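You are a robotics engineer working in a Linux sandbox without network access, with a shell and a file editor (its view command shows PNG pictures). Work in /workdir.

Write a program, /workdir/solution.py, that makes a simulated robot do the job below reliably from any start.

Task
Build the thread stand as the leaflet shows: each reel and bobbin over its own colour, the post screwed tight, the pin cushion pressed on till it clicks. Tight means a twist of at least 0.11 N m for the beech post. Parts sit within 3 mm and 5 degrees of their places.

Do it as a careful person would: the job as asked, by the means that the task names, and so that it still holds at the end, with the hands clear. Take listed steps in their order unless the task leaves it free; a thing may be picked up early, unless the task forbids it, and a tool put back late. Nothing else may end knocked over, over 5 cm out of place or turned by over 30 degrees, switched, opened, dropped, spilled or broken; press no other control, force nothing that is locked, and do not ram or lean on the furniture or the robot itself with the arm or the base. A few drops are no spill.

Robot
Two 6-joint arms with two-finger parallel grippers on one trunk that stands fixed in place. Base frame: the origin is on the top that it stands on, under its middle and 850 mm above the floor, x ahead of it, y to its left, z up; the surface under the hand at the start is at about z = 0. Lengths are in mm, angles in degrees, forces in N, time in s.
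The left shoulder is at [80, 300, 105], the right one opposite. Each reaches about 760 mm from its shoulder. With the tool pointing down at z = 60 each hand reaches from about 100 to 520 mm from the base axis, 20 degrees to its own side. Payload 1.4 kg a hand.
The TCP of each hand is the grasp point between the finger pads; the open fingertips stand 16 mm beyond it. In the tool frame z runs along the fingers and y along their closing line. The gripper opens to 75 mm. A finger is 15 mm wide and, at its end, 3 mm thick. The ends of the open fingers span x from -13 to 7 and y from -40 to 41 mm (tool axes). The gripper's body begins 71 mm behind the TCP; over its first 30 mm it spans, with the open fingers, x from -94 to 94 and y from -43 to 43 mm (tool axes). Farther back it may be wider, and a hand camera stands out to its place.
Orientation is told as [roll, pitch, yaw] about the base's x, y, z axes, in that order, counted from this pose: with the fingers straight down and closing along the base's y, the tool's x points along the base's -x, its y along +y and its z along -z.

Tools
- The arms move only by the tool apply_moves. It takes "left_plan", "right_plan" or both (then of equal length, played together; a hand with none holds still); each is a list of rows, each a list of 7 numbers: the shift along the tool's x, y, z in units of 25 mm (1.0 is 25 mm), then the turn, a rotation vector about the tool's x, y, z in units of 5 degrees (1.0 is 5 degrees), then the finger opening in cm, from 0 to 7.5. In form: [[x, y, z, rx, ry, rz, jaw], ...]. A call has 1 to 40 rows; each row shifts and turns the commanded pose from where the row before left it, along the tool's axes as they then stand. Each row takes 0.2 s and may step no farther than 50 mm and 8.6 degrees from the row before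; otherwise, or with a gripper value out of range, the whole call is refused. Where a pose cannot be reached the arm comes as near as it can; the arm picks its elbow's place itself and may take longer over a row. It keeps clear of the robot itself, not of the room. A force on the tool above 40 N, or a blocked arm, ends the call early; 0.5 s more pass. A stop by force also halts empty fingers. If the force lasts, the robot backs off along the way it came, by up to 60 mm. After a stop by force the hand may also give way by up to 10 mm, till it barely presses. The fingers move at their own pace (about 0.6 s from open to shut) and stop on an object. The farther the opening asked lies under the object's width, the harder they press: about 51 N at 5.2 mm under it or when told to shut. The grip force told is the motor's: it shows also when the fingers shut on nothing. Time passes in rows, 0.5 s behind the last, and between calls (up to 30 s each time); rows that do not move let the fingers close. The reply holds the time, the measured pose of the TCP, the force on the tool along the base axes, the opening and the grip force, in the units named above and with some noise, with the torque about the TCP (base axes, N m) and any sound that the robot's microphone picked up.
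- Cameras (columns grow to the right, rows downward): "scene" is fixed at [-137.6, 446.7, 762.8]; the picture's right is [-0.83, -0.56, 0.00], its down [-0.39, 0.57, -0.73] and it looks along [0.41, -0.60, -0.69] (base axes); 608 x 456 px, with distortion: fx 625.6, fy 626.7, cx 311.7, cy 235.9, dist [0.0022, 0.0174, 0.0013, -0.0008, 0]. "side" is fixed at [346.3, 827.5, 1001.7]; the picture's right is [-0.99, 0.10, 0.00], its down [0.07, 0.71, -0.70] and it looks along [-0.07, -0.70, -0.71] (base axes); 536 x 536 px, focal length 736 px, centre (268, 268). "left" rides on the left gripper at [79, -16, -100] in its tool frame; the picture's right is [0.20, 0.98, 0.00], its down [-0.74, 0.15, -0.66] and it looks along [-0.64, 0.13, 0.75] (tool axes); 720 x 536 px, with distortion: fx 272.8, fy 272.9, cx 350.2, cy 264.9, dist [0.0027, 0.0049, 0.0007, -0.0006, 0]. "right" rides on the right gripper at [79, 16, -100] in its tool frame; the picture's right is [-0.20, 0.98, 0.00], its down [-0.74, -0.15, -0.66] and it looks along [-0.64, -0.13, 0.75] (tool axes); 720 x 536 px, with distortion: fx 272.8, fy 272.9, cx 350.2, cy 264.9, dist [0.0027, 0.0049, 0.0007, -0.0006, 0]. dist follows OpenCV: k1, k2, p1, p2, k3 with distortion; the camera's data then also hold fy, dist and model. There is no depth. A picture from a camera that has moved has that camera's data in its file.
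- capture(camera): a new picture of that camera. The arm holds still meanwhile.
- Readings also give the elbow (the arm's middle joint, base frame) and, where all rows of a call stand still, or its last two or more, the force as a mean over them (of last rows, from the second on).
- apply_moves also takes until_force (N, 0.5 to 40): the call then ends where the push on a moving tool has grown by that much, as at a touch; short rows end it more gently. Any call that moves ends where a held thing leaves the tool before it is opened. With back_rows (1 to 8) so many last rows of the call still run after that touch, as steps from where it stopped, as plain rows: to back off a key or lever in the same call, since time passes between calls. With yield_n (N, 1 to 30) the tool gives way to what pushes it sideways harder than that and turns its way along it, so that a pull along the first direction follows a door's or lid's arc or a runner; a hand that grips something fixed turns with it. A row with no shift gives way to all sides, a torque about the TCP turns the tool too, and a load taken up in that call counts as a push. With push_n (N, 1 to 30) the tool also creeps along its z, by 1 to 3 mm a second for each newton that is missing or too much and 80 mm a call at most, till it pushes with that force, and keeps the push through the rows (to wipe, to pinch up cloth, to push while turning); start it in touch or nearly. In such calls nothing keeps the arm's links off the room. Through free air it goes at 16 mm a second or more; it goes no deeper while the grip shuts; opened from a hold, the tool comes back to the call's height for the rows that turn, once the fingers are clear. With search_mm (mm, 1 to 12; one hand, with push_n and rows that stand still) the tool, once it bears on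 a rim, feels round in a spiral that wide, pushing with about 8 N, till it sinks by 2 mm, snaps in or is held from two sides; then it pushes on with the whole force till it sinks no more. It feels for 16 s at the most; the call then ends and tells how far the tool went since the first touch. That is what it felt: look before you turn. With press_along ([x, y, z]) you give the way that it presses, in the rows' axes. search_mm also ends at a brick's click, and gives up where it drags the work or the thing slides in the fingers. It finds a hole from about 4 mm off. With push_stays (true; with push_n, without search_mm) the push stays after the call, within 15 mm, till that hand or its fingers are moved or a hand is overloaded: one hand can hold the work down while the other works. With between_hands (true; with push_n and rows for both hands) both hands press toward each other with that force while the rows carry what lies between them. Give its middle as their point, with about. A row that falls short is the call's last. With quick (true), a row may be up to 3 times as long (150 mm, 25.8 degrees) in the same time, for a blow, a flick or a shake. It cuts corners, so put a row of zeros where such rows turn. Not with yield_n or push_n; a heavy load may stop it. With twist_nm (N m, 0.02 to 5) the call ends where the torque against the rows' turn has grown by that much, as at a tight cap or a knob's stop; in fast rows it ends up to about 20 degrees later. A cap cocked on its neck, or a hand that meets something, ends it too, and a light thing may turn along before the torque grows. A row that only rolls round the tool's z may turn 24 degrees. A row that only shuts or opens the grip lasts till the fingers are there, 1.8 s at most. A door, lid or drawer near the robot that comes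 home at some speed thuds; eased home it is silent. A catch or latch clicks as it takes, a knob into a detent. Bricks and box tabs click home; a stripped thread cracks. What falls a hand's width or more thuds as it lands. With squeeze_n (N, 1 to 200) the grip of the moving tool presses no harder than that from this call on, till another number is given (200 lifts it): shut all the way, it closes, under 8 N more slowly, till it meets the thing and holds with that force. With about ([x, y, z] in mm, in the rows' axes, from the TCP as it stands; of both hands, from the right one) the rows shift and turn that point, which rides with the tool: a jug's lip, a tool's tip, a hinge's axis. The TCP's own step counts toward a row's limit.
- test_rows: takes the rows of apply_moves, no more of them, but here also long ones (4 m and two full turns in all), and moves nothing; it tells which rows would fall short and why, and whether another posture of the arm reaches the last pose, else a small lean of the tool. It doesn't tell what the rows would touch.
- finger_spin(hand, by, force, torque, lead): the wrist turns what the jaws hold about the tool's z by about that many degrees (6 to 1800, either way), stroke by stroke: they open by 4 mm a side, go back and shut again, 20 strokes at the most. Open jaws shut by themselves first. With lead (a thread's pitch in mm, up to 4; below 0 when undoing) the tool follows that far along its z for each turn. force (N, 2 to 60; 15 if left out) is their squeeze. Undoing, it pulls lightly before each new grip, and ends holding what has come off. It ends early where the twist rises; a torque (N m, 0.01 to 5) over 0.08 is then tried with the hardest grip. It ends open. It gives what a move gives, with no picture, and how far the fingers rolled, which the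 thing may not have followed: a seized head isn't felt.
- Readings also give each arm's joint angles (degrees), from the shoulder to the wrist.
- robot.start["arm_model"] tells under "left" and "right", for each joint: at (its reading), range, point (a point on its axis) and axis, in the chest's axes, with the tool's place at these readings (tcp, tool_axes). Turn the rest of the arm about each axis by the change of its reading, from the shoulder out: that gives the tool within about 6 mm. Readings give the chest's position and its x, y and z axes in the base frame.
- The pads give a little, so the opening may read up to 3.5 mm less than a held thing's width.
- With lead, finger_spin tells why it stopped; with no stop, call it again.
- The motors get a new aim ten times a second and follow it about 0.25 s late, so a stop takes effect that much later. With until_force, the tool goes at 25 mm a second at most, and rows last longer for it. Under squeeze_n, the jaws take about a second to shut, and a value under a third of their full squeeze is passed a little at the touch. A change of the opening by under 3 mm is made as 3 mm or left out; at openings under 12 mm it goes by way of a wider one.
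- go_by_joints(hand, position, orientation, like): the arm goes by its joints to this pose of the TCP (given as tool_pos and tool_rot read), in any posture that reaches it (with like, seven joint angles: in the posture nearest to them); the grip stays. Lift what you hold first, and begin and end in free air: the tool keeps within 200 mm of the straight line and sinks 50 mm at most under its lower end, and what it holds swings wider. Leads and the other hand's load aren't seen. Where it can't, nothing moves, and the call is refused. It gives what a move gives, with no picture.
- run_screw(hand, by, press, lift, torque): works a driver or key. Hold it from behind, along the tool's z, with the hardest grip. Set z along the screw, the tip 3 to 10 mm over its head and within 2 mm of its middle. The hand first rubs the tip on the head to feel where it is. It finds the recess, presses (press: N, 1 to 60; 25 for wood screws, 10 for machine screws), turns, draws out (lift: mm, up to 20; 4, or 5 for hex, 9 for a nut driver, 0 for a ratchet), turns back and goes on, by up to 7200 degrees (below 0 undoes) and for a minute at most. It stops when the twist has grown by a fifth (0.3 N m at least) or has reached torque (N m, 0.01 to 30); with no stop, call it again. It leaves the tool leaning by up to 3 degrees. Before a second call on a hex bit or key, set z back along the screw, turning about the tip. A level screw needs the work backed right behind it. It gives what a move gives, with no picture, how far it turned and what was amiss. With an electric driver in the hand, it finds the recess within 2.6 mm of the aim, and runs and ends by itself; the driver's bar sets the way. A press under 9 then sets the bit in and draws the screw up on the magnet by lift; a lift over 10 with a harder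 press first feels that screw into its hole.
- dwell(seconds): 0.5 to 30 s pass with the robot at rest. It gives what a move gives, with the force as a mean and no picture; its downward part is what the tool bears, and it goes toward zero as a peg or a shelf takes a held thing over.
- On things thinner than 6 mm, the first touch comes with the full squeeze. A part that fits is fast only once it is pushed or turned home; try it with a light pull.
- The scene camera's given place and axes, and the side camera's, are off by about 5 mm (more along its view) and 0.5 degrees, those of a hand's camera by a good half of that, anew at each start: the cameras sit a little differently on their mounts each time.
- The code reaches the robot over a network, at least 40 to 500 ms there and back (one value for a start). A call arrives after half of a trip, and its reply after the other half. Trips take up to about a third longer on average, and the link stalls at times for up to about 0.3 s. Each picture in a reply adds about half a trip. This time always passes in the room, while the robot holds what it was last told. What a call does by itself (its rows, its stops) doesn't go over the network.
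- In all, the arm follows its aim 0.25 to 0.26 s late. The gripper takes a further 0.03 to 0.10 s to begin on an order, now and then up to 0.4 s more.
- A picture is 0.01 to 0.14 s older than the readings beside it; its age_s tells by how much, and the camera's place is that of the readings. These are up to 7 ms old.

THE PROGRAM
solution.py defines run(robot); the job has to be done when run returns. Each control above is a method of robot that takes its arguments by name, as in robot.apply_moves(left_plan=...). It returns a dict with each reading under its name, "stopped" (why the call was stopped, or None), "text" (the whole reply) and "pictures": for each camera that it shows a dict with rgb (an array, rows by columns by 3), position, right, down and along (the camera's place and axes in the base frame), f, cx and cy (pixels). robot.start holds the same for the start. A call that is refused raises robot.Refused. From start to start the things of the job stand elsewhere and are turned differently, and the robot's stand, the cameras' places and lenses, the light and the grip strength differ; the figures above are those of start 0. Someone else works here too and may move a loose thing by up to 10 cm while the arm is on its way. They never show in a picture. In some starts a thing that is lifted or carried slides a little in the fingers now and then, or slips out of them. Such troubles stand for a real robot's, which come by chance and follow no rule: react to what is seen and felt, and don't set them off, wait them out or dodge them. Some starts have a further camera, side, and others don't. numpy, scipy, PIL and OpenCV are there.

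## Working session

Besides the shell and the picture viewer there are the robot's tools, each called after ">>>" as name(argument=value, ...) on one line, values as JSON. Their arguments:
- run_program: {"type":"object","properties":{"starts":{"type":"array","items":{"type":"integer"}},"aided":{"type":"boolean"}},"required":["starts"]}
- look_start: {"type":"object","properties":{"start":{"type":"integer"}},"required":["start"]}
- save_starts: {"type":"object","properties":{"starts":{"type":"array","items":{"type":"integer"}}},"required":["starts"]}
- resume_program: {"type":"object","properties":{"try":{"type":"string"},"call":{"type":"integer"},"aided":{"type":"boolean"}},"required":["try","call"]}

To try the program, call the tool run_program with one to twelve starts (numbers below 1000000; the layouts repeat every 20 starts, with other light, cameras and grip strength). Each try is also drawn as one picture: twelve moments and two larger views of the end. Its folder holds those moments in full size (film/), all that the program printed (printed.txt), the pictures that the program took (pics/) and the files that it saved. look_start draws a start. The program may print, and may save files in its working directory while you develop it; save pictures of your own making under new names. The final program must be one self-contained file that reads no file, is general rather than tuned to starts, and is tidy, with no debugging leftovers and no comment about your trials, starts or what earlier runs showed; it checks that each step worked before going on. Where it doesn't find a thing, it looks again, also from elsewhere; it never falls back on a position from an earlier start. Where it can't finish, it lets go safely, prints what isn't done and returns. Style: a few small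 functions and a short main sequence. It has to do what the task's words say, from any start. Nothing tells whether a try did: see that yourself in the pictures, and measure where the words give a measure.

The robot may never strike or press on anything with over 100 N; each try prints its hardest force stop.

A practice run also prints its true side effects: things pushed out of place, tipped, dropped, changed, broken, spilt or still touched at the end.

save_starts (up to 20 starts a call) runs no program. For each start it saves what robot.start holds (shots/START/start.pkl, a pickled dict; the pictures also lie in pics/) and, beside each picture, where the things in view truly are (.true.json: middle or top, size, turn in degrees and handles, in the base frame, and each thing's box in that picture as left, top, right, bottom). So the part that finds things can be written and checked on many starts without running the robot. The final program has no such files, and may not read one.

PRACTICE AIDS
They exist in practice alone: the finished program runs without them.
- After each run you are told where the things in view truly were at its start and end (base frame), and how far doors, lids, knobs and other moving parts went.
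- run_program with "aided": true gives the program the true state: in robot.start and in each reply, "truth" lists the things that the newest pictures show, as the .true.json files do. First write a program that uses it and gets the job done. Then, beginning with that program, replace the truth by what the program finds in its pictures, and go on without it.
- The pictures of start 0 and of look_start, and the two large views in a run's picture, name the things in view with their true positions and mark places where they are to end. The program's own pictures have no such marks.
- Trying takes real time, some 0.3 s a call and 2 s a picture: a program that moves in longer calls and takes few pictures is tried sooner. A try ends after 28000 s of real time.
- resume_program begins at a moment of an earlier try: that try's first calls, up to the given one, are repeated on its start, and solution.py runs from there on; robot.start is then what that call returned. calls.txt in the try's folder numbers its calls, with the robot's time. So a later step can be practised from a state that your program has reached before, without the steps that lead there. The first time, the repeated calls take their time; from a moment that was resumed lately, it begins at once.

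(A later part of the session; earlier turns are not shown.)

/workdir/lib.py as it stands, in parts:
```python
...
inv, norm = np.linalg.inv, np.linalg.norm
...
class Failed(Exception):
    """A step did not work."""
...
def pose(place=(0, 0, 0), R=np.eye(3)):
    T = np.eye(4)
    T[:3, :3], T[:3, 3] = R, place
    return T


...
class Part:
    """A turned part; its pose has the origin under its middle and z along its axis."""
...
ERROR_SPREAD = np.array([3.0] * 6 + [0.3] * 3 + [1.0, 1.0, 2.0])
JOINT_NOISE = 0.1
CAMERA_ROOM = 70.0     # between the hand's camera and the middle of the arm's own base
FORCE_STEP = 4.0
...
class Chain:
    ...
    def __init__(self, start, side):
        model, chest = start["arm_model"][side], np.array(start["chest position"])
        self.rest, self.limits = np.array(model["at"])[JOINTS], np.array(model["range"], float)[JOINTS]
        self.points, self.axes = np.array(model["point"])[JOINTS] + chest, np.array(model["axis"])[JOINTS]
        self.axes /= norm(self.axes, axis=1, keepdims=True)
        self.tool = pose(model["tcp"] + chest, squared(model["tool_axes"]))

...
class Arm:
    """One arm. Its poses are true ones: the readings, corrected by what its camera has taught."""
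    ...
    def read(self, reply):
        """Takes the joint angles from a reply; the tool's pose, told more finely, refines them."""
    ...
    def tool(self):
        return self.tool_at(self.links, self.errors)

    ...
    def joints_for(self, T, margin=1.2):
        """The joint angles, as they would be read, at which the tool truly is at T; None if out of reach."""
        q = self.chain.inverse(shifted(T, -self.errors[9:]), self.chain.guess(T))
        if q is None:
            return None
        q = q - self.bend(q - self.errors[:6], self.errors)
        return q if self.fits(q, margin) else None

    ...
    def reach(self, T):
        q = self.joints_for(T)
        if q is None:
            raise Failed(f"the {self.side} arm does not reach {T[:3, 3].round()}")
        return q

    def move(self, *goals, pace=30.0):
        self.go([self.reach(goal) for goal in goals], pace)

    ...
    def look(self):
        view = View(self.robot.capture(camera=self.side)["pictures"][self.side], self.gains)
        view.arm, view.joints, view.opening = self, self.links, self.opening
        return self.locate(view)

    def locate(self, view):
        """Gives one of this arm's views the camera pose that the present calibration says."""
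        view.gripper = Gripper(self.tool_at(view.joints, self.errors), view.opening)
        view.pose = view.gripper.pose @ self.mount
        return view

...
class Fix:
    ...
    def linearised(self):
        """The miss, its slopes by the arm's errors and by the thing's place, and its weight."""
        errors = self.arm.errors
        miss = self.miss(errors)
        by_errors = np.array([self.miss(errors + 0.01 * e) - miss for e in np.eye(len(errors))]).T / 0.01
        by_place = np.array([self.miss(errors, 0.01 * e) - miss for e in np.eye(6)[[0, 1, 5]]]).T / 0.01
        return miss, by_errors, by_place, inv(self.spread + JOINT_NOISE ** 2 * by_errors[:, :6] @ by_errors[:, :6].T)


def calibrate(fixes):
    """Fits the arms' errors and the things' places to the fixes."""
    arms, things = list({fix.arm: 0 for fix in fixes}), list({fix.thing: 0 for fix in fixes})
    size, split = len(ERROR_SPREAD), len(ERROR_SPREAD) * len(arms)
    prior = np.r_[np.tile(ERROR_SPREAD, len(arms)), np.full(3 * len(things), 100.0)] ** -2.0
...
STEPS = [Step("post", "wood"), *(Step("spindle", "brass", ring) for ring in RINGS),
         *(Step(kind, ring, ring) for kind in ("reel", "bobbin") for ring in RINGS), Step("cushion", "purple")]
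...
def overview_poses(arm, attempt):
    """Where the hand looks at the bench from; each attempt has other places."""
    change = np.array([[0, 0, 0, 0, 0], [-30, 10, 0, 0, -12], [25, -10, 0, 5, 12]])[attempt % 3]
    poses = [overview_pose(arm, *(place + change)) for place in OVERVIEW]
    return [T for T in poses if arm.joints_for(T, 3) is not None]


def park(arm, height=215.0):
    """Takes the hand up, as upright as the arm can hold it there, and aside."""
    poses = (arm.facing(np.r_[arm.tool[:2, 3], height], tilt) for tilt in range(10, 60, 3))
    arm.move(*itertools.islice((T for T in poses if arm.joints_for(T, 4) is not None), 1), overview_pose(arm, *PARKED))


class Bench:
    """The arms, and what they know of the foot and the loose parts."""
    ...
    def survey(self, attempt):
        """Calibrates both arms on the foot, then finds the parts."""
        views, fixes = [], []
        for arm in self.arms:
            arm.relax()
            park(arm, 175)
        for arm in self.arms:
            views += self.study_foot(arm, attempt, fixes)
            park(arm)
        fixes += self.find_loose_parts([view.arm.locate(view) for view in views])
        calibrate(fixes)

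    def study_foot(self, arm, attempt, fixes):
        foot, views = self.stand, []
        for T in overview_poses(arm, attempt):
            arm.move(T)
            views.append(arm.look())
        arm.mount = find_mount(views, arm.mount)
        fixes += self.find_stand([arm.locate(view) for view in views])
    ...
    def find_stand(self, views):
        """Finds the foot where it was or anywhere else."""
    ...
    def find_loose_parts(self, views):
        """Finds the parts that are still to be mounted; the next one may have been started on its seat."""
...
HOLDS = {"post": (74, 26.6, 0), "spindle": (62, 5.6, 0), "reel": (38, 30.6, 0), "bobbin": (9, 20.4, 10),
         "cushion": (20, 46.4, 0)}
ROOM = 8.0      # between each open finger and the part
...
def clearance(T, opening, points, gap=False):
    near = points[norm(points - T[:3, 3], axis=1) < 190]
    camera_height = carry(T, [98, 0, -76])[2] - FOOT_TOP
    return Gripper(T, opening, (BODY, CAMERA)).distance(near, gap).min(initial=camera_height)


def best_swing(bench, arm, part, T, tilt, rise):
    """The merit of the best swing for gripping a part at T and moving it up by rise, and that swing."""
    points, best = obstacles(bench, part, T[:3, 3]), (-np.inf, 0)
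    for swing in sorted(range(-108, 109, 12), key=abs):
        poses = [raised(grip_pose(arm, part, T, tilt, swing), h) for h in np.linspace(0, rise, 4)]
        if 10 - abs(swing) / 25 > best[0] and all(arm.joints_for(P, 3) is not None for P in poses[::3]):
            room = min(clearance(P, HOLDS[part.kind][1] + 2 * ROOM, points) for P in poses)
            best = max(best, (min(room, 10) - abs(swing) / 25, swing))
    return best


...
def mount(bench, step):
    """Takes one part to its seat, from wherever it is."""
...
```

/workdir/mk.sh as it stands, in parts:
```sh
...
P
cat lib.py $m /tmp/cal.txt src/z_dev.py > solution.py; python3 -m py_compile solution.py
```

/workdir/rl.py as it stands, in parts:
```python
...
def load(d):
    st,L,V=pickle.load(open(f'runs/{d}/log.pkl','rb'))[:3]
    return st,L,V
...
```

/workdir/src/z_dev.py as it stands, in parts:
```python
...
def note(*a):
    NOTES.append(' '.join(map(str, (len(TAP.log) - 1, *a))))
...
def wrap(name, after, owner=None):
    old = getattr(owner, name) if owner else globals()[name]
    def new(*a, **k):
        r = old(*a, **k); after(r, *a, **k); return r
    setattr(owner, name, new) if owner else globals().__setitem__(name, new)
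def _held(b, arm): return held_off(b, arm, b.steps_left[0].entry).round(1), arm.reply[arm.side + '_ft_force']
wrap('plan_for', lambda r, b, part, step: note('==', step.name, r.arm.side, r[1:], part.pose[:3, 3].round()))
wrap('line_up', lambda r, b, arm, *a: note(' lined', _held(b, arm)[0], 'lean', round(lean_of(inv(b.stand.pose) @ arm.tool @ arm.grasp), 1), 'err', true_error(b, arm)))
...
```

```bash
cd /workdir && cat src/a_geo.py src/b_shapes.py
```

```text
"""Builds the thread stand: post, spindles, reels, bobbins, pin cushion.

Every part is a turned shape of known profile. The hand cameras fit these shapes to the edges in
their pictures; that calibrates the arms and guides each pick and each insertion.
Lengths are in mm, angles in degrees; a pose is a 4 x 4 matrix.
"""
import copy
import itertools
from collections import Counter, namedtuple

import cv2
import numpy as np
from scipy.optimize import least_squares
from scipy.spatial import ConvexHull

inv, norm = np.linalg.inv, np.linalg.norm
UP = np.array([0.0, 0.0, 1.0])


class Failed(Exception):
    """A step did not work."""


# ---------------------------------------------------------------- geometry

def turn(vector):
    """Rotation matrix of a rotation vector."""
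    return cv2.Rodrigues(np.radians(np.asarray(vector, float)))[0]


def turn_of(R):
    """Rotation vector of a rotation matrix."""
    v = np.array([R[2, 1] - R[1, 2], R[0, 2] - R[2, 0], R[1, 0] - R[0, 1]]) / 2
    return np.degrees(v * np.arctan2(norm(v), (np.trace(R) - 1) / 2) / max(norm(v), 1e-12))


def pose(place=(0, 0, 0), R=np.eye(3)):
    T = np.eye(4)
    T[:3, :3], T[:3, 3] = R, place
    return T


def carry(T, points):
    return np.asarray(points, float) @ T[:3, :3].T + T[:3, 3]


def nudged(T, step):
    """T shifted and turned along its own axes."""
    return T @ pose(step[:3], turn(step[3:]))


def step_to(A, B):
    """The step for which nudged(A, step) is B."""
    D = inv(A) @ B
    return np.r_[D[:3, 3], turn_of(D[:3, :3])]


def shifted(T, shift):
    return pose(T[:3, 3] + shift, T[:3, :3])


def raised(T, height):
    return shifted(T, UP * height)


def between(A, B, pace):
    """Poses on the straight way from A to B, at most pace apart, ending with B."""
    shift, swing = B[:3, 3] - A[:3, 3], turn_of(A[:3, :3].T @ B[:3, :3])
    count = int(max(norm(shift) / pace, norm(swing) / (pace / 3))) + 1
    return [pose(A[:3, 3] + share * shift, A[:3, :3] @ turn(share * swing)) for share in np.arange(1, count + 1) / count]


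def lean_of(T):
    return np.degrees(np.arccos(np.clip(T[2, 2], -1, 1)))


def bearing(v):
    return np.degrees(np.arctan2(v[1], v[0]))


def circle(n):
    a = np.arange(n) * 2 * np.pi / n
    return np.c_[np.cos(a), np.sin(a), np.zeros(n)]


def hand_axes(yaw, tilt):
    """Fingers down, closing level; tilt swings the fingertips forward."""
    return turn([0, 0, yaw]) @ turn([0, -tilt, 0]) @ np.diag([-1.0, 1.0, -1.0])


# ---------------------------------------------------------------- the parts

# Profiles as (radius, height, surface up to the next point); "own" is the part's colour.
PROFILES = {
    "reel": [(4.1, 0, "wood"), (15.2, 0, "wood"), (15.2, 2.6, "wood"), (14.55, 2.6, "own"), (14.55, 39.4, "wood"),
             (15.2, 39.4, "wood"), (15.2, 41.7, "shiny"), (4.1, 41.7, None)],
    "bobbin": [(4.15, 0, "own"), (10.2, 0, "own"), (9.75, 5.8, "own"), (10.2, 11.6, "shiny"), (4.15, 11.6, None)],
    "spindle": [(0, 0, "shiny"), (2.3, 0, "shiny"), (2.9, 1, "shiny"), (2.9, 18, "own"), (7.17, 18, "own"),
                (7.17, 26.6, "own"), (2.8, 26.6, "own"), (2.8, 85.8, "own"), (1.4, 89, "own"), (0, 89, None)],
    "post": [(0, 0, "own"), (13.3, 0, "own"), (13.3, 21.6, "own"), (8.85, 30.7, "own"), (8.85, 58, "own"),
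             (13.3, 66.4, "own"), (13.3, 95.9, "own"), (4.9, 95.9, "own"), (4.9, 106.3, "own"), (3.9, 107.3, "own"),
             (0, 107.3, None)],
    "cushion": [(0, 0, "wood"), (22.1, 0, "wood"), (22.1, 13.6, "wood"), (20, 13.6, "own"), (22.1, 17, "own"),
                (23.4, 22.6, "own"), (21.8, 28.6, "own"), (17.8, 33.5, "own"), (7, 36, "own"), (0, 36, None)],
    "ring": [(8, 0, None), (22.5, 0, None), (22.5, 0.01, "own"), (8, 0.01, None)],
}
# Hue range and least saturation of each surface.
COLOURS = {"red": (-20, 14, 0.25), "yellow": (42, 72, 0.45), "green": (85, 170, 0.2), "blue": (200, 240, 0.25),
           "purple": (250, 320, 0.25), "brass": (30, 54, 0.52), "wood": (20, 46, 0.22), "shiny": (0, 361, -1)}
RINGS = {"green": (48, -48), "yellow": (48, 48), "blue": (-48, -48), "red": (-48, 48)}
FOOT_TOP = 27.6     # the level of the coloured rings
TRAY_FLOOR = 4.0
RACK_FLOOR = 8.0
PIN_LENGTH = 18.0

# A finger's outline as its camera sees it, from the back of the finger round the tip (tool frame).
FINGER_OUTLINE = np.array([[6.2, 23.7, -50], [6.2, 7.5, -11], [6.2, 2.7, 16], [6.2, 0, 16], [-6.6, 0, 16],
                           [-41.5, 1.4, -25]])


class Block:
    """A convex solid."""

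    def __init__(self, corners):
        self.faces = ConvexHull(corners).equations

    def distance(self, points):
        return (points @ self.faces[:, :3].T + self.faces[:, 3]).max(-1)


def box(xs, ys, zs):
    return Block(list(itertools.product(xs, ys, zs)))


def finger_block(*sections):
    """A piece of a finger between sections given as (z, least x, thickness)."""
    return Block([(x, y, z) for z, far, thick in sections for x in (far, 6.2) for y in (0, thick)])


FINGER = [finger_block((16, -6.6, 2.7), (-11, -30, 7.5)), finger_block((-11, -30, 7.5), (-35, -53, 17.5)),
          finger_block((-35, -53, 17.5), (-57, -96, 27)), box((-96, 16), (-45, 30), (-80, -57))]
BODY = box((-96, 30), (-45, 45), (-200, -71))
CAMERA = box((30, 98), (-38, 38), (-200, -76))


class Gripper:
    """The gripper as a solid."""

    def __init__(self, T, opening, solids=(BODY,)):
        self.pose, self.opening, self.solids = T, opening, solids

    def distance(self, points, gap=True):
        """Roughly how far the points lie outside; without gap, the room between the fingers counts as filled."""
        p = carry(inv(self.pose), points)
        q = p.copy()
        q[..., 1] = np.maximum(np.abs(p[..., 1]) - self.opening / 2, -np.inf if gap else 0)
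        return np.min([b.distance(q) for b in FINGER] + [b.distance(p) for b in self.solids], 0)


class Part:
    """A turned part; its pose has the origin under its middle and z along its axis."""

    def __init__(self, kind, colour, T=None):
        self.kind, self.colour, self.pose = kind, colour, T
        self.name = f"{colour} {kind}"
        self.profile = np.array([p[:2] for p in PROFILES[kind]], float)
        self.surfaces = [colour if p[2] == "own" else p[2] for p in PROFILES[kind]]
        self.radius, self.height = self.profile.max(0)
        self.sunk = PIN_LENGTH if kind == "spindle" else 0.0

    def distance(self, points):
        """Roughly how far the points lie outside of the part."""
        p = carry(inv(self.pose), points)
        r, z = self.profile[1:-1].T
        side = np.hypot(p[..., 0], p[..., 1]) - np.interp(p[..., 2], z + np.arange(len(z)) * 1e-6, r)
        return np.maximum(side, np.abs(p[..., 2] - self.height / 2) - self.height / 2)

    def skin(self):
        """Points on the part's surface."""
        r, z = self.profile[1:-1].T
        rings = [np.interp(h, z + np.arange(len(z)) * 1e-6, r) * circle(12) + h * UP
                 for h in np.linspace(0.1, self.height - 0.1, int(self.height / 6) + 2)]
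        return carry(self.pose, np.vstack(rings))

    def outline(self, eye):
        """Contours seen from eye, as points, points a little outward of them, tangents and surfaces."""
        eye = carry(inv(self.pose), eye)
        along = np.roll(self.profile, -1, 0) - self.profile
        along /= np.maximum(norm(along, axis=1, keepdims=True), 1e-9)
        rows = []
        for i, (r, z) in enumerate(self.profile):
            u = circle(int(16 + 2 * r))
            points = r * u + z * UP
            facing = [((eye - points) * (along[j, 1] * u - along[j, 0] * UP)).sum(1) > 0 for j in (i - 1, i)]
            convex = along[i - 1, 0] * along[i, 1] - along[i - 1, 1] * along[i, 0] > 0
            unlike = self.surfaces[i - 1] != self.surfaces[i]
            for j, side, sign in ((i - 1, 0, 1), (i, 1, -1)):
                seen = facing[side] & np.where(facing[1 - side], unlike, convex)
                outward = sign * (along[j, 0] * u + along[j, 1] * UP)
                if r > 0 and self.surfaces[j]:
                    rows += [(p, o, np.cross(UP, p), self.surfaces[j]) for p, o in zip(points[seen], outward[seen])]
            if self.surfaces[i] and abs(along[i, 1]) > 0.05:
                rows += self.flanks(i, along[i], eye)
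        return [row for row in rows if row[0][2] >= self.sunk]

    def flanks(self, i, along, eye):
        """The two lines on which the eye's rays graze the cone from profile point i to the next."""
        start, end = self.profile[i:i + 2]
        cosine = (start[0] + along[0] / along[1] * (eye[2] - start[1])) / max(norm(eye[:2]), 1e-6)
        count = int(norm(end - start) / 2.5)
        if abs(cosine) > 0.95 or count < 1:
            return []
        rows = []
        for sign in (-1, 1):
            u = turn([0, 0, bearing(eye) + sign * np.degrees(np.arccos(cosine))])[:, 0]
            for r, z in start + np.outer((np.arange(count) + 0.5) / count, end - start):
                rows.append((r * u + z * UP, along[1] * u - along[0] * UP, along[0] * u + along[1] * UP,
                             self.surfaces[i]))
        return rows


class Stand:
    """The foot with the parts mounted so far, whose poses count from the middle of its top."""
    kind = name = "foot"
    block = box((-78, 78), (-78, 78), (-FOOT_TOP, -0.5))

    def __init__(self, T=None, parts=()):
        self.pose, self.parts = T, list(parts)

    def distance(self, points):
        p = carry(inv(self.pose), points)
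        return np.min([solid.distance(p) for solid in [self.block, *self.parts]], 0)

    def has(self, kind, T):
        """Whether a mounted part of this kind is at T."""
        return any(p.kind == kind and norm(carry(self.pose, p.pose[:3, 3]) - T[:3, 3]) < 20 for p in self.parts)

    def skin(self):
        return carry(self.pose, np.vstack([UP * 13] + [part.skin() for part in self.parts]))

    def outline(self, eye):
        rows = [(np.r_[place, 0] + r * u, sign * u, np.cross(UP, u), colour) for colour, place in RINGS.items()
                for r, sign in ((22.5, 1), (8.03, -1)) for u in circle(int(12 + 2 * r))]
        for part in self.parts:
            rows += [(point + part.pose[:3, 3], *rest) for point, *rest in part.outline(carry(inv(self.pose), eye))]
        return rows
```

```bash
cd /workdir && cat src/c_vision.py; cat rp.py; cat x0.py; cat mv.py
```

```text
# ---------------------------------------------------------------- seeing

Outline = namedtuple("Outline", "points pixels normals surfaces")
Sighting = namedtuple("Sighting", "pose weight score count")
NOT_SEEN = Sighting(None, None, 0.0, 0)
ROUGHLY = np.array([20, 20, 15, 4, 4, 4.0])
WORK_MIDDLE, WORK_REACH = np.array([280, 0]), np.array([200, 600])


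class View:
    """One picture, with the pose of its camera and the gripper that stands in it."""

    def __init__(self, picture, gains=1.0):
        self.pose = self.gripper = None
        self.rgb = (picture["rgb"] * gains).astype(np.float32)
        self.focal = np.array([picture["f"], picture.get("fy", picture["f"])])
        self.centre = np.array([picture["cx"], picture["cy"]])
        self.dist = np.array(picture.get("dist", np.zeros(5)), float)
        smooth = cv2.GaussianBlur(self.rgb, (0, 0), 0.7)
        self.tones = np.log(smooth + 25)
        hue, saturation, value = cv2.split(cv2.cvtColor(smooth / 255, cv2.COLOR_RGB2HSV))
        self.masks = {name: (((hue - low) % 360 < high - low) & (saturation > least) & (value > 0.06)) * np.uint8(255)
                      for name, (low, high, least) in COLOURS.items()}

    def pixels(self, points, camera=None):
        p = carry(inv(self.pose if camera is None else camera), points)
        x, y = np.moveaxis(p[..., :2] / np.maximum(p[..., 2:], 1), -1, 0)
        k1, k2, p1, p2, k3 = self.dist
        r = x * x + y * y
        g = 1 + r * (k1 + r * (k2 + r * k3)) + 2 * p1 * y + 2 * p2 * x
        return np.stack([x * g + p2 * r, y * g + p1 * r], -1) * self.focal + self.centre

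    def on_level(self, pixels, z):
        """The points at height z that the pixels show."""
        flat = cv2.undistortPoints(((pixels - self.centre) / self.focal).reshape(-1, 1, 2), np.eye(3), self.dist)
        rays = np.c_[flat[:, 0], np.ones(len(flat))] @ self.pose[:3, :3].T
        return self.pose[:3, 3] + rays * (z - self.pose[2, 3]) / np.minimum(rays[:, 2:], -1e-3)

    def shows(self, pixels, margin=6):
        return ((pixels > margin) & (pixels < np.array(self.rgb.shape[1::-1]) - 1 - margin)).all(-1)

    def normals(self, points, tangents, outward=None):
        """Pixels of the points, and unit normals there to the tangents."""
        pixels = self.pixels(points)
        t = self.pixels(points + 0.01 * tangents) - pixels
        normals = t[..., ::-1] * [1, -1] / np.maximum(norm(t, axis=-1, keepdims=True), 1e-9)
        if outward is not None:
            normals *= np.sign((normals * (self.pixels(points + 0.01 * outward) - pixels)).sum(-1, keepdims=True))
        return pixels, normals

    def outline(self, thing, others):
        """The part of a thing's outline that nothing hides."""
        points, outward, tangents, surfaces = contour(thing, self.pose[:3, 3], [self.gripper, *others])
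        R = thing.pose[:3, :3]
        pixels, normals = self.normals(carry(thing.pose, points), tangents @ R.T, outward @ R.T)
        seen = self.shows(pixels)
        return Outline(points[seen], pixels[seen], normals[seen], surfaces[seen])

    def matches(self, pixels, surfaces):
        """Whether each row of pixels shows the colour of its surface."""
        result = np.zeros(pixels.shape[:2])
        for name in set(surfaces):
            result[surfaces == name] = sample(self.masks[name], pixels[surfaces == name]) / 255
        return result

    def evidence(self, pixels, normals, surfaces):
        """How well an outline suits the picture (0 to 1), for each column of places of its points."""
        inner, outer = pixels - 2 * normals, pixels + 2 * normals
        strength = np.minimum(contrast(sample(self.tones, outer) - sample(self.tones, inner)) / 0.25, 1)
        return (strength * self.matches(inner, surfaces) * (1 - 0.3 * self.matches(outer, surfaces))).mean(0)


def contour(thing, eye, others):
    """The points of a thing's outline that are in sight from eye, in its own frame."""
    points, outward, tangents, surfaces = map(np.array, zip(*thing.outline(eye)))
    world, seen = carry(thing.pose, points), np.ones(len(points), bool)
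    rays = world[:, None] + (eye - world)[:, None] * np.linspace(0.1, 0.9, 50)[:, None] ** 2
    for solid in {thing, *others}:
        seen[seen] = solid.distance(rays[seen]).min(1) > (-0.2 if solid is thing else 0.8)
    return points[seen], outward[seen], tangents[seen], surfaces[seen]


def contrast(jump):
    grey = jump.mean(-1)
    return np.hypot(0.6 * grey, 1.2 * norm(jump - grey[..., None], axis=-1))


def sample(image, pixels):
    pixels = pixels.astype(np.float32)
    return cv2.remap(image, pixels[..., 0], pixels[..., 1], cv2.INTER_LINEAR, borderMode=cv2.BORDER_REPLICATE)


def find_edges(view, pixels, normals, reach, merit):
    """How far along each normal the best edge lies, and how clear it is (0 to 1)."""
    steps = np.arange(-reach - 2, reach + 2.1, 0.5)
    lines = pixels[:, None] + steps[:, None] * normals[:, None]
    side = normals[:, None, ::-1] * [0.7, -0.7]
    colours = (sample(view.rgb, lines - side) + sample(view.rgb, lines) + sample(view.rgb, lines + side)) / 3
    jump = np.log(colours[:, 6:-2] + 25) - np.log(colours[:, 2:-6] + 25)
    quality = merit(jump, steps[4:-4])
    best = (quality * np.exp(-0.5 * (steps[4:-4] / reach) ** 2)).argmax(1)
    rows = np.arange(len(best))
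    window = colours[rows[:, None], best[:, None] + np.arange(9)]
    contrast = window[:, 0] - window[:, -1]
    share = ((window - window[:, -1:]) * contrast[:, None]).sum(2) / ((contrast ** 2).sum(1)[:, None] + 1e-6)
    offsets = steps[best] + 0.5 * np.clip(share, -0.1, 1.1).sum(1) - 0.25
    return offsets, np.clip((quality[rows, best] - 0.06) / 0.2, 0, 1)


def colour_edges(view, outline, reach):
    """Edges at which the outline's own colour ends."""
    def merit(jump, steps):
        inside, outside = (view.matches(outline.pixels[:, None] + (steps[:, None] + d) * outline.normals[:, None],
                                        outline.surfaces) for d in (-1.8, 1.8))
        return contrast(jump) * (0.15 + 0.85 * inside) * (1 - 0.4 * outside)
    return find_edges(view, outline.pixels, outline.normals, reach, merit)


def fit_step(project, pixels, normals, offsets, clarity, step, spread, blur):
    """The step, of the given spread, that best lays projected points on the found edges."""
    edges = pixels + offsets[:, None] * normals

    def misses(x):
        return ((project(x) - edges) * normals).sum(1)
    for _ in range(6):
        miss = misses(step)
        slope = np.array([misses(step + 1e-3 * e) - miss for e in np.eye(6)]).T / 1e-3
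        weights = clarity / (1 + (miss / blur) ** 2) ** 2 / (0.7 + blur) ** 2
        weight = slope.T @ (slope * weights[:, None])
        step = step - np.linalg.solve(weight + np.diag(spread ** -2), slope.T @ (weights * miss) + step / spread ** 2)
    return step, weight, clarity * (np.abs(misses(step)) < 1.2)


def best_shift(view, outline, reach):
    """The shift in the picture that suits the outline best."""
    grid = np.array(list(itertools.product(np.arange(-reach, reach + 0.1, 1.5), repeat=2)))
    merit = view.evidence(outline.pixels[:, None] + grid, outline.normals[:, None], outline.surfaces)
    return grid[(merit - 0.03 * (norm(grid, axis=1) / reach) ** 2).argmax()]


def sight(view, thing, spread, others=(), search=0, guess=None):
    """Where the picture shows a thing that is thought to be at its pose or the guess, give or take spread."""
    before, guess = thing.pose, thing.pose if guess is None else guess
    step, spread = np.zeros(6), np.array(spread, float)
    try:
        for reach, blur in ((search, 0), (4, 2.0), (2.5, 1.0), (1.5, 0.5)):
            if reach == 0:
                continue
            thing.pose = nudged(guess, step)
            outline = view.outline(thing, others)
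            if len(outline.points) < 12:
                return NOT_SEEN
            if blur:
                offsets, clarity = colour_edges(view, outline, reach)
            else:
                offsets, clarity = outline.normals @ best_shift(view, outline, reach), np.ones(len(outline.points))
            step, weight, hits = fit_step(lambda x: view.pixels(carry(nudged(guess, x), outline.points)),
                                          outline.pixels, outline.normals, offsets, clarity, step, spread,
                                          blur or reach)
        own = view.matches((outline.pixels - 2 * outline.normals)[:, None], outline.surfaces)[:, 0]
        return Sighting(nudged(guess, step), weight, (np.minimum(2 * hits, 1) * own).mean(), len(hits))
    finally:
        thing.pose = before


def white_balance(picture, mount):
    """The gains that give the gripper's grey body a set brightness and no colour."""
    view = View(picture)
    patch = view.pixels(list(itertools.product([10], range(-25, 26, 2), range(-95, -65, 2))), mount)
    return 52 / np.median(sample(view.rgb, patch[None])[0], 0)


def find_mount(views, mount):
    """The camera's true pose on the gripper, from the outline of the open fingers."""
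    counts = (14, 8, 1, 4, 14)
    line = np.vstack([a + np.outer(np.arange(1, n + 1) / (n + 1), b - a)
                      for a, b, n in zip(FINGER_OUTLINE, FINGER_OUTLINE[1:], counts)])
    runs = np.repeat(np.diff(FINGER_OUTLINE, axis=0), counts, 0)
    line[:, 1] += views[0].opening / 2
    points, tangents = np.vstack([line, line * [1, -1, 1]]), np.vstack([-runs, runs * [1, -1, 1]])
    view = copy.copy(views[0])
    view.pose, view.rgb = mount, np.max([v.rgb for v in views], 0)
    pixels, normals = view.normals(points, tangents)
    grid = np.array(list(itertools.product(range(-9, 10), range(-9, 10), range(-12, 13, 3)))) @ mount[:3, :3].T
    grey = np.log(cv2.GaussianBlur(view.rgb.mean(2), (0, 0), 1.5) + 20)
    moved = view.pixels(points - grid[:, None])
    gain = np.clip(sample(grey, moved + 2.5 * normals) - sample(grey, moved - 2.5 * normals), -0.3, 0.5)
    step = np.r_[grid[gain.sum(1).argmax()] @ mount[:3, :3], 0, 0, 0]
    for reach in (5, 3, 2, 1.5):
        view.pose = nudged(mount, step)
        pixels, normals = view.normals(points, tangents)
        offsets, clarity = find_edges(view, pixels, normals, reach, lambda jump, _: 0.6 * jump.mean(2))
        step, _, hits = fit_step(lambda x: view.pixels(points, nudged(mount, x)), pixels, normals, offsets,
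                                 clarity, step, np.array([9, 9, 9, 0.6, 0.6, 0.6]), reach / 3)
    if hits.mean() < 0.5:
        raise Failed("the hand camera does not show its fingers")
    return nudged(mount, step)


def likely_places(view, part, floor, count):
    """The places on a floor at which an upright part suits the picture best."""
    eye = view.pose[:3, 3]
    wide = cv2.dilate(view.masks[part.colour], np.ones((17, 17) if part.kind == "ring" else (7, 7)))
    pixels = 2.0 * np.argwhere(wide[::2, ::2])[:, ::-1]
    places = view.on_level(np.r_[pixels, [[0, 0]]], floor + part.height / 2)[:-1] - UP * part.height / 2
    places = places[(np.abs(places[:, :2] - WORK_MIDDLE) < WORK_REACH).all(1)]
    away = places[:, :2] - eye[:2]
    ranges, merit = norm(away, axis=1), np.zeros(len(places))
    for band in np.unique(ranges[ranges < 450] // 30):
        here = ranges // 30 == band
        part.pose = pose([eye[0] + 30 * band + 15, eye[1], floor])
        *vectors, surfaces = (a[::2] for a in contour(part, eye, []))
        x, y = (away[here] / ranges[here, None]).T
        axes = np.array([[x, y, 0 * x], [-y, x, 0 * x], [0 * x, 0 * x, 0 * x + 1]], np.float32)
        points, outward, tangents = (np.einsum("pi,ijn->pnj", v, axes) for v in vectors)
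        merit[here] = view.evidence(*view.normals(points + places[here], tangents, outward), surfaces)
    best = []
    while len(best) < count and merit.max(initial=0) > 0.25:
        best.append(places[merit.argmax()])
        merit[norm(places - best[-1], axis=1) < 20] = 0
    return best


def candidates(view, part, floor, spread, count=3, guesses=()):
    """Sightings of upright parts like this one anywhere on a floor, or at the guessed places."""
    found = []
    for place, search in [(p, 0) for p in likely_places(view, part, floor, count)] + [(p, 6) for p in guesses]:
        part.pose = pose(place)
        found.append(sight(view, part, spread, search=search))
    return sorted((s for s in found if s.score > 0.35), key=lambda s: -s.score)


def find_foot(view, mounted):
    """Looks for the foot anywhere in the picture, by pairs of its rings."""
    rings = [(np.array(at), view.on_level(view.pixels(s.pose[:3, 3]), FOOT_TOP)[0, :2]) for colour, at in RINGS.items()
             for s in candidates(view, Part("ring", colour), FOOT_TOP, [20, 20, 20, 4, 4, 0.01])]
    best = NOT_SEEN
    for (a, seen_a), (b, seen_b) in itertools.combinations(rings, 2):
        if abs(norm(seen_a - seen_b) - norm(a - b)) < 0.15 * norm(a - b):
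            R = turn([0, 0, bearing(seen_a - seen_b) - bearing(a - b)])
            foot = Stand(pose(np.r_[(seen_a + seen_b) / 2 - R[:2, :2] @ (a + b) / 2, FOOT_TOP], R), mounted)
            foot.pose = align_rings(view, foot, rings, ROUGHLY)
            best = max(best, sight(view, foot, ROUGHLY), key=lambda s: s.score * s.count)
            if best.score > 0.75 and best.count > 150:
                break
    return best


def align_rings(view, foot, rings, spread):
    """The foot's pose that lays its rings on the ones that were seen near them."""
    near = [(np.r_[at, 0], view.pixels(np.r_[seen, FOOT_TOP])) for at, seen in rings
            if norm(carry(foot.pose, np.r_[at, 0])[:2] - seen) < 25]
    points, pixels = map(np.array, zip(*near))

    def misses(x):
        return np.r_[(view.pixels(carry(nudged(foot.pose, x), points)) - pixels).ravel(), x / spread]
    return nudged(foot.pose, least_squares(misses, np.zeros(6), diff_step=None, x_scale=1.0).x)

from lib import *
import lib,sys
from rl import load
class Replay:
    class Refused(Exception): pass
    def __init__(s,d): s.start,s.L,_=load(d);s.i=0
    def __getattr__(s,name):
        def call(**kw):
            n,k,o=s.L[s.i];s.i+=1;assert n==name,(s.i,n,name)
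            if 'pictures' in o: o=dict(o,pictures={c:dict(p,rgb=cv2.imdecode(p['rgb'],1)) for c,p in o['pictures'].items()})
            return o
        return call
if __name__=='__main__':
    old=lib.calibrate;got=[]
    lib.calibrate=lambda f:(old(f),got.append(list(f)))[0]
    for d in sys.argv[1:]:
        b=Bench(Replay(d))
        try: b.survey(0)
        except AssertionError as e: print(d,'diverged',e);continue
        out=[]
        for f in got[-1]:
            if f.thing.kind=='foot':
                m,_,_,W=f.linearised();out.append(f'{f.arm.side[0]}{np.sqrt(m@W@m):.0f}/{norm(m[:2]):.0f}')
        print(d,' '.join(out),flush=True)

from rl import *
import sys
for d in sys.argv[1:]:
    st,L,V=load(d);prev={i:t for i,t in enumerate(st['truth'])};tool={h:st[h+'_tool_pos'] for h in('left','right')};last=st['truth'];lastcap=0
    for i,(n,kw,o) in enumerate(L):
        T=o.get('truth')
        h='left' if 'left_plan' in kw or kw.get('hand')=='left' or kw.get('camera')=='left' else 'right'
        p=o.get(h+'_tool_pos')
        if T and len(T)==len(last):
            shut=n=='apply_moves' and kw[h+'_plan'][-1][6]==0
            for a,b in zip(last,T):
                dd=np.linalg.norm(np.array(a['centre'])-b['centre'])
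                near=p is not None and np.linalg.norm((np.array(b['centre'])-p)[:2])<45 and (shut or n!='apply_moves' or dd<10)
                if a['name']==b['name'] and dd>(2.5 if 'tray' in a['name'] or 'foot' in a['name'] else 6) and not near: print(d,i,n[:5],h,a['name'],a['centre'],'->',b['centre'],round(b['yaw']-a['yaw']),'tool',tool[h],'->',p,o.get('t'))
        if T: last=T
        if p: tool[h]=p
```

```bash
cd /workdir && cat offplan.py; cat t17.py; ls shots; ls runs | tail -30; cat rl.py
```

```text
# kinematic dry run of the plans on all layouts
import lib,json,glob,pickle,sys,time
from lib import *
np.set_printoptions(precision=1,suppress=True,linewidth=200)
class Rb: pass
def truths(n):
    T={}
    for f in glob.glob(f'shots/{n}/pics/*.true.json'):
        for t in json.load(open(f))['things']: T[t['name'],tuple(t['centre'])]=t
    return list(T.values())
def send(self,commands,rest=1,**k):
    for q in commands:
        self.command=q
        if np.any(q<self.chain.limits[:,0]) or np.any(q>self.chain.limits[:,1]): print('   LIMIT',q)
    self.motors=self.links;self.opening=self.jaw if self.held is None else HOLDS[self.held.kind][1]
def relax(self): self.command=self.motors
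def set_jaw(self,o): self.jaw=self.opening=o
def go(self,stops,*a,**k): self.links=stops[-1];send(self,stops)
Arm.go=go
Arm.send,Arm.relax,Arm.set_jaw=send,relax,set_jaw
lib.start_on_=lib.start_on
Arm.look=lambda s:None;Arm.spin=lambda s,*a:(0,True);Arm.press=lambda s,*a:True
lib.see=lambda *a,**k:True;lib.checkpoint=lambda *a:None;lib.text=lambda o:''
def look_at_held(bench,arm,*a): arm.held.pose=arm.tool@arm.grasp;arm.opening=HOLDS[arm.held.kind][1]
lib.look_at_held=look_at_held
def bench_of(n,seed=0):
    rb=Rb();rb.start=pickle.load(open(f'shots/{n}/start.pkl','rb'));rb.log=[(0,0,0)]*3;b=Bench(rb);rng=np.random.default_rng(n+100*seed)
    for a in b.arms: a.errors[:6]=rng.normal(0,2,6)
    for t in truths(n):
        nm=t['name'];x,y,_=t['centre']
        if 'foot' in nm: b.stand.pose=pose([x,y,FOOT_TOP],turn([0,0,t['yaw']+90]))
        for kind,colour,_,floor in KIT:
            if kind in nm and 'tray' not in nm and (kind not in('reel','bobbin') or colour in nm): b.parts.append(Part(kind,colour,pose([x,y,floor])))
    for a in b.arms: a.move(above(a,a.tool[:3,3],height=175));park(a)
    return b
if __name__=='__main__':
    P=[]
    lib.print=lambda *a,**k:P.append(a)
    for n in map(int,sys.argv[1:]):
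        b=bench_of(n);t=time.time();out=[]
        if len(b.parts)!=14: print(n,'only',len(b.parts))
        for kind,ring in STEPS:
            P.clear()
            try: mount(b,kind,ring);p=[p for p in P if p[0]==kind][0];out.append(f'{p[2][0]}{p[3][0]}/{p[3][1]}/{p[3][2]}')
            except Exception as e: out.append(f'{kind} {ring} FAIL {e}');break
        print(n,b.stand.pose[:2,3],*out,round(time.time()-t))
import pickle,numpy as np,glob,sys
np.set_printoptions(precision=2,suppress=True,linewidth=200)
R=[]
for d in sorted(glob.glob('runs/029*')+glob.glob('runs/030*')):
    st,L,V,S,SE=pickle.load(open(d+'/log.pkl','rb'))
    for i,h,m0,c0,c,m,T,n in SE:
        if n and abs(L[i][2][h+'_ft_force'][2])<4: R.append((d[5:],i,h,c,m,n,T[:3,3]))
pickle.dump(R,open('/tmp/sends.pkl','wb'))
0
1
10
11
12
13
14
15
16
17
18
19
2
3
4
5
6
7
8
9
027_start21
027_start30
028_start0
028_start21
028_start30
028_start4
029_start1
029_start10
029_start11
029_start12
029_start2
029_start24
029_start3
029_start5
029_start6
029_start7
029_start8
029_start9
030_start13
030_start14
030_start15
030_start16
030_start18
030_start19
030_start26
030_start37
030_start40
030_start43
030_start52
030_start66
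import pickle,cv2,numpy as np
np.set_printoptions(precision=2,suppress=True,linewidth=200)
def load(d):
    st,L,V=pickle.load(open(f'runs/{d}/log.pkl','rb'))[:3]
    return st,L,V
def pic(o,c):
    p=dict(o['pictures'][c]);p['rgb']=cv2.imdecode(p['rgb'],1);return p
if __name__=='__main__':
    import sys
    st,L,V=load(sys.argv[1]);a,b=int(sys.argv[2]),int(sys.argv[3])
    for i,(n,kw,o) in list(enumerate(L))[a:b]:
        k={x:(len(y) if 'plan' in x else y) for x,y in kw.items()}
        h='left' if 'left_plan' in kw or kw.get('hand')=='left' else 'right'
        t=[l for l in o['text'].split('\n') if not l.startswith(('left_','right_','chest','t:'))]
        print(i,n,k,o.get('t'),o.get(h+'_tool_pos'),o.get(h+'_ft_force'),o.get(h+'_grip_width'),o.get('stopped'),' | '.join(t)[:int(sys.argv[4]) if len(sys.argv)>4 else 200] if n!='capture' else '')
```

```bash
cd /workdir && cp -r src src_old6 && python3 - <<'P'
import re
p='src/d_arm.py';s=open(p).read()
s=s.replace('''CAMERA_ROOM = 70.0 ''','''ELBOW_LEAST, ELBOW_EASY = 30.0, 55.0     # a nearly straight arm moves erratically
CAMERA_ROOM = 70.0 ''')
s=s.replace('''        self.points, self.axes = np.array(model["point"])''','''        self.limits[2, 0] = ELBOW_LEAST
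        self.points, self.axes = np.array(model["point"])''')
s=s.replace('''        return miss, by_errors, by_place, inv(self.spread + JOINT_NOISE ** 2 * by_errors[:, :6] @ by_errors[:, :6].T)
''','''        return miss, by_errors, by_place, inv(self.spread + JOINT_NOISE ** 2 * by_errors[:, :6] @ by_errors[:, :6].T)

    def misfit(self):
        """The miss as a multiple of its expected size."""
        miss, _, _, trust = self.linearised()
        return np.sqrt(miss @ trust @ miss)
''')
open(p,'w').write(s)
p='src/f_job.py';s=open(p).read()
s=s.replace('''        if 10 - abs(swing) / 25 > best[0] and all(arm.joints_for(P, 3) is not None for P in poses[::3]):
            room = min(clearance(P, HOLDS[part.kind][1] + 2 * ROOM, points) for P in poses)
            best = max(best, (min(room, 10) - abs(swing) / 25, swing))
''','''        if 10 - abs(swing) / 25 <= best[0]:
            break
        joints = [arm.joints_for(P, 3) for P in poses[::3]]
        if all(q is not None for q in joints):
            room = min(clearance(P, HOLDS[part.kind][1] + 2 * ROOM, points) for P in poses)
            stretch = max(ELBOW_EASY - min(q[2] for q in joints), 0)
            best = max(best, (min(room, 10) - abs(swing) / 25 - stretch / 5, swing))
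''')
open(p,'w').write(s)
p='src/e_bench.py';s=open(p).read()
s=s.replace('''def park(arm, height=215.0):''','''def overview(arm, attempt):
    views = []
    for T in overview_poses(arm, attempt):
        arm.move(T)
        views.append(arm.look())
    return views


def park(arm, height=215.0):''')
s=s.replace('''        """Calibrates both arms on the foot, then finds the parts."""
        views, fixes = [], []
        for arm in self.arms:
            arm.relax()
            park(arm, 175)
        for arm in self.arms:
            views += self.study_foot(arm, attempt, fixes)
            park(arm)
        fixes += self.find_loose_parts([view.arm.locate(view) for view in views])
        calibrate(fixes)

    def study_foot(self, arm, attempt, fixes):
        foot, views = self.stand, []
        for T in overview_poses(arm, attempt):
            arm.move(T)
            views.append(arm.look())
        arm.mount''','''        """Calibrates both arms on the foot, checks that it has stayed in place meanwhile, and finds the parts."""
        views, fixes = [], []
        for arm in self.arms:
            arm.errors = np.zeros(len(ERROR_SPREAD))
            arm.relax()
            park(arm, 175)
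        for arm in self.arms:
            views += self.study_foot(arm, attempt, fixes)
            park(arm)
        last_views = overview(self.arms[0], attempt + 1)
        park(self.arms[0])
        fixes += self.find_stand(last_views)
        calibrate(fixes)
        if max(fix.misfit() for fix in fixes) > 10:
            raise Failed("the views of the foot disagree")
        fixes += self.find_loose_parts([view.arm.locate(view) for view in views + last_views])
        calibrate(fixes)

    def study_foot(self, arm, attempt, fixes):
        foot, views = self.stand, overview(arm, attempt)
        arm.mount''')
open(p,'w').write(s)
p='src/z_dev.py';s=open(p).read()
s=s.replace("wrap('plan_for',","wrap('calibrate', lambda r, fixes: len(fixes) > 14 and note('misfit', [f'{f.arm.side[0]}{f.misfit():.0f}' for f in fixes if f.thing.kind == 'foot']) if sum(a.thing.kind == 'foot' and a.arm is not b.arm for a, b in zip(fixes, fixes[1:])) > 1 else None)\nwrap('plan_for',")
open(p,'w').write(s)
P
./mk.sh x0.py
cat > offplan2.py <<'P'
# kinematic dry run of the plans on surveyed layouts
import lib,glob,pickle,sys,time
from lib import *
np.set_printoptions(precision=1,suppress=True,linewidth=200)
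class Rb: pass
Q=[]
def send(self,commands,rest=1,**k):
    self.motors=self.links;self.opening=self.jaw if self.held is None else HOLDS[self.held.kind][1]
def relax(self): self.command=self.motors
def set_jaw(self,o): self.jaw=self.opening=o
def go(self,stops,*a,**k): self.links=stops[-1];Q.extend(stops);send(self,stops)
Arm.go=go
Arm.send,Arm.relax,Arm.set_jaw=send,relax,set_jaw
def press(s,goal,most): s.go([s.reach(goal)]);s.clicked=s.held.kind=='cushion'
Arm.look=lambda s:None;Arm.spin=lambda s,*a:(0,True);Arm.press=press
lib.see=lambda *a,**k:True
def look_at_held(bench,arm,*a): arm.held.pose=arm.tool@arm.grasp;arm.opening=HOLDS[arm.held.kind][1]
lib.look_at_held=look_at_held
PL=[];_pf=lib.plan_for
def pf(*a): PL.append(_pf(*a));return PL[-1]
lib.plan_for=pf
def bench_of(d):
    n=int(d.split('start')[1])%20
    rb=Rb();rb.start=pickle.load(open(f'shots/{n}/start.pkl','rb'));b=Bench(rb)
    k,(arms,foot,parts)=pickle.load(open(f'runs/{d}/survey.pkl','rb'))
    for a,(e,m) in zip(b.arms,arms): a.errors=np.array(e);park(a,175)
    b.stand.pose=np.array(foot);b.parts=[Part(k,c,np.array(T)) for k,c,T in parts]
    return b
if __name__=='__main__':
    for d in sys.argv[1:]:
        b=bench_of(d);t=time.time();out=[]
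        for step in STEPS:
            Q.clear()
            try: mount(b,step);p=PL[-1];out.append(f'{p.arm.side[0]}{p.tilt}/{p.pick_swing}/{p.place_swing}:e{min(q[2] for q in Q):.0f}')
            except Exception as e: out.append(f'{step.name} FAIL {e}');break
        print(d,b.stand.pose[:2,3],*out,round(time.time()-t),flush=True)
P
(python3 offplan2.py 030_start40 029_start1 029_start2 029_start3 029_start24 029_start5 029_start6 029_start7 029_start8 > /tmp/o1.txt 2>&1 &  python3 offplan2.py 029_start9 029_start10 029_start11 029_start12 030_start13 030_start14 030_start16 030_start37 030_start18 > /tmp/o2.txt 2>&1; wait); cat /tmp/o1.txt /tmp/o2.txt
```

```text
030_start40 [277.6 -51.3] l12/0/0:e45 r22/-12/0:e33 l12/0/0:e73 l12/0/12:e36 l22/0/0:e40 r22/48/24:e93 r6/-24/36:e49 r22/0/0:e50 r22/0/-24:e80 r12/-12/0:e88 r12/0/0:e63 r12/0/0:e67 r12/0/0:e74 r12/-24/0:e38 25
029_start1 [297.1 -55.2] l12/0/0:e42 r22/-12/0:e33 l12/0/0:e63 l12/0/0:e37 l22/0/0:e40 r17/60/12:e86 r12/-36/36:e55 r22/0/0:e55 r28/0/-24:e84 r12/0/0:e86 r12/0/0:e58 r12/0/0:e63 r12/0/0:e74 r17/-12/0:e35 26
029_start2 [312.9 -48.5] l17/0/0:e38 r28/0/0:e41 l12/0/0:e67 l17/0/12:e37 l12/0/-36:e35 r22/60/24:e76 r17/-36/-24:e59 r22/0/0:e64 r22/0/-12:e80 r12/0/0:e77 r12/0/0:e55 r12/0/0:e57 r12/0/0:e76 r17/-12/0:e37 26
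029_start3 [292.9 -70. ] l17/0/0:e42 r22/-12/0:e35 l12/0/0:e60 l17/0/0:e35 l22/0/0:e42 r28/48/12:e89 r12/-36/36:e61 r22/0/0:e61 r22/0/-24:e81 r12/0/0:e89 r12/0/0:e64 r12/0/0:e68 r12/0/0:e75 r12/0/0:e35 25
029_start24 [ 296.9 -149.4] r17/0/0:e35 r12/-12/12:e47 r12/-12/-60:e47 r22/-12/0:e34 r28/0/0:e40 r22/-48/36:e98 r6/-12/-24:e71 r22/0/0:e75 r22/0/-12:e95 r12/0/0:e96 r12/0/0:e80 r12/0/0:e84 r12/0/0:e91 r12/-12/0:e69 27
029_start5 [297.1 -77.2] l17/0/0:e39 r22/-12/0:e35 l12/0/0:e60 l17/0/12:e33 l22/0/0:e40 r17/60/24:e87 r12/-24/-36:e62 r22/0/0:e67 r28/0/-12:e92 r12/0/0:e88 r12/0/0:e65 r12/0/0:e70 r12/0/0:e82 r12/0/0:e36 26
029_start6 [297.7 -71.6] l17/0/0:e42 r22/-12/0:e36 l12/0/0:e64 l17/0/12:e33 l12/0/-36:e34 r22/48/24:e74 r12/-36/-36:e61 r22/0/0:e66 r28/0/-12:e92 r12/0/0:e86 r12/0/0:e59 r12/0/0:e68 r12/0/0:e82 r12/0/0:e37 26
029_start7 [297.9 -64.3] l17/0/0:e45 r22/-12/0:e37 l12/0/0:e65 l17/0/12:e38 l22/0/0:e39 r22/48/24:e90 r12/-36/-36:e58 r22/0/0:e63 r28/0/-12:e90 r12/0/0:e84 r12/0/0:e56 r12/0/0:e66 r12/0/0:e80 r12/0/0:e38 27
029_start8 [280.6 -56.3] l12/0/0:e44 r22/-12/0:e35 l12/0/0:e73 l17/0/12:e36 l12/0/-36:e39 r17/60/24:e80 r12/-36/-36:e60 r22/0/0:e65 r28/0/-12:e90 r12/0/0:e86 r12/0/0:e63 r12/0/0:e67 r12/0/0:e80 r12/12/0:e33 26
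029_start9 [311.3 -50.3] l12/0/0:e46 r22/-12/0:e40 l12/0/0:e66 l17/0/12:e40 l22/0/0:e38 r22/60/24:e86 r12/-24/-24:e49 r22/0/0:e55 r28/0/-12:e86 r12/0/0:e80 r12/0/0:e53 r12/0/0:e58 r12/0/0:e74 r17/-12/0:e36 25
029_start10 [ 306.7 -119.3] r28/0/0:e43 r17/-12/0:e37 l22/-12/0:e59 r28/0/0:e37 l22/0/0:e83 r17/-60/24:e76 r6/-24/0:e61 r22/0/0:e66 r35/0/-12:e103 r12/0/0:e93 r12/0/0:e72 r12/0/0:e77 r12/0/0:e83 r12/0/0:e51 28
029_start11 [320.2 -67.3] l17/0/0:e39 r28/0/0:e36 l12/0/0:e57 l22/0/12:e37 l22/0/0:e39 r22/60/24:e86 r42/12/-72:e67 r22/0/0:e67 r28/0/-12:e88 r12/0/0:e80 r12/0/0:e55 r12/0/0:e60 r12/0/0:e77 r17/0/0:e41 26
029_start12 [278.6 -50.1] l12/0/0:e42 r22/-12/0:e38 l12/0/0:e72 l12/0/12:e34 l22/0/0:e37 r22/48/24:e93 r12/-36/36:e59 r22/0/0:e64 r22/0/-24:e80 r12/0/0:e87 r12/0/0:e62 r12/0/0:e66 r12/0/0:e73 r12/-24/0:e36 24
030_start13 [287.4 -66.5] l17/0/0:e47 r22/-12/0:e35 l12/0/0:e62 l12/0/0:e38 l22/0/0:e40 r22/48/12:e91 r12/-36/36:e61 r22/0/0:e62 r28/0/-24:e87 r12/0/0:e90 r12/0/0:e64 r12/0/0:e69 r12/0/0:e74 r12/-12/0:e34 25
030_start14 [310.3 -70.6] l17/0/0:e36 r22/-12/0:e35 l12/0/0:e55 l17/0/0:e35 l22/0/0:e37 r22/48/24:e87 r12/-36/-36:e56 r22/0/0:e62 r35/0/-12:e97 r12/0/0:e85 r12/0/0:e54 r12/0/0:e64 r12/0/0:e73 r12/0/0:e34 26
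030_start16 [300.3 -56.8] l12/0/0:e47 r22/-12/0:e37 l12/0/0:e65 l12/0/0:e41 l22/0/0:e47 r22/60/24:e91 r12/-36/36:e55 r22/0/0:e61 r22/0/-24:e78 r12/0/0:e85 r12/0/0:e59 r12/0/0:e64 r12/0/0:e71 r12/-12/0:e37 25
030_start37 [297.  -51.9] l12/0/0:e45 r22/-12/0:e34 l12/0/0:e67 l12/0/0:e37 l22/0/0:e40 r22/60/24:e90 r12/-24/36:e53 r22/0/0:e54 r22/0/-24:e77 r12/0/0:e84 r12/0/0:e57 r12/0/0:e62 r12/0/0:e74 r12/-12/0:e34 26
030_start18 [308.9 -40.5] l12/0/0:e47 r28/-12/0:e42 l12/0/0:e68 l12/0/0:e40 l22/0/0:e43 r22/48/24:e86 r17/-36/-36:e56 r22/0/0:e61 r35/0/-12:e93 green bobbin over the green ring FAIL the right arm finds no clear way to [355. -90. 134.] 22
```

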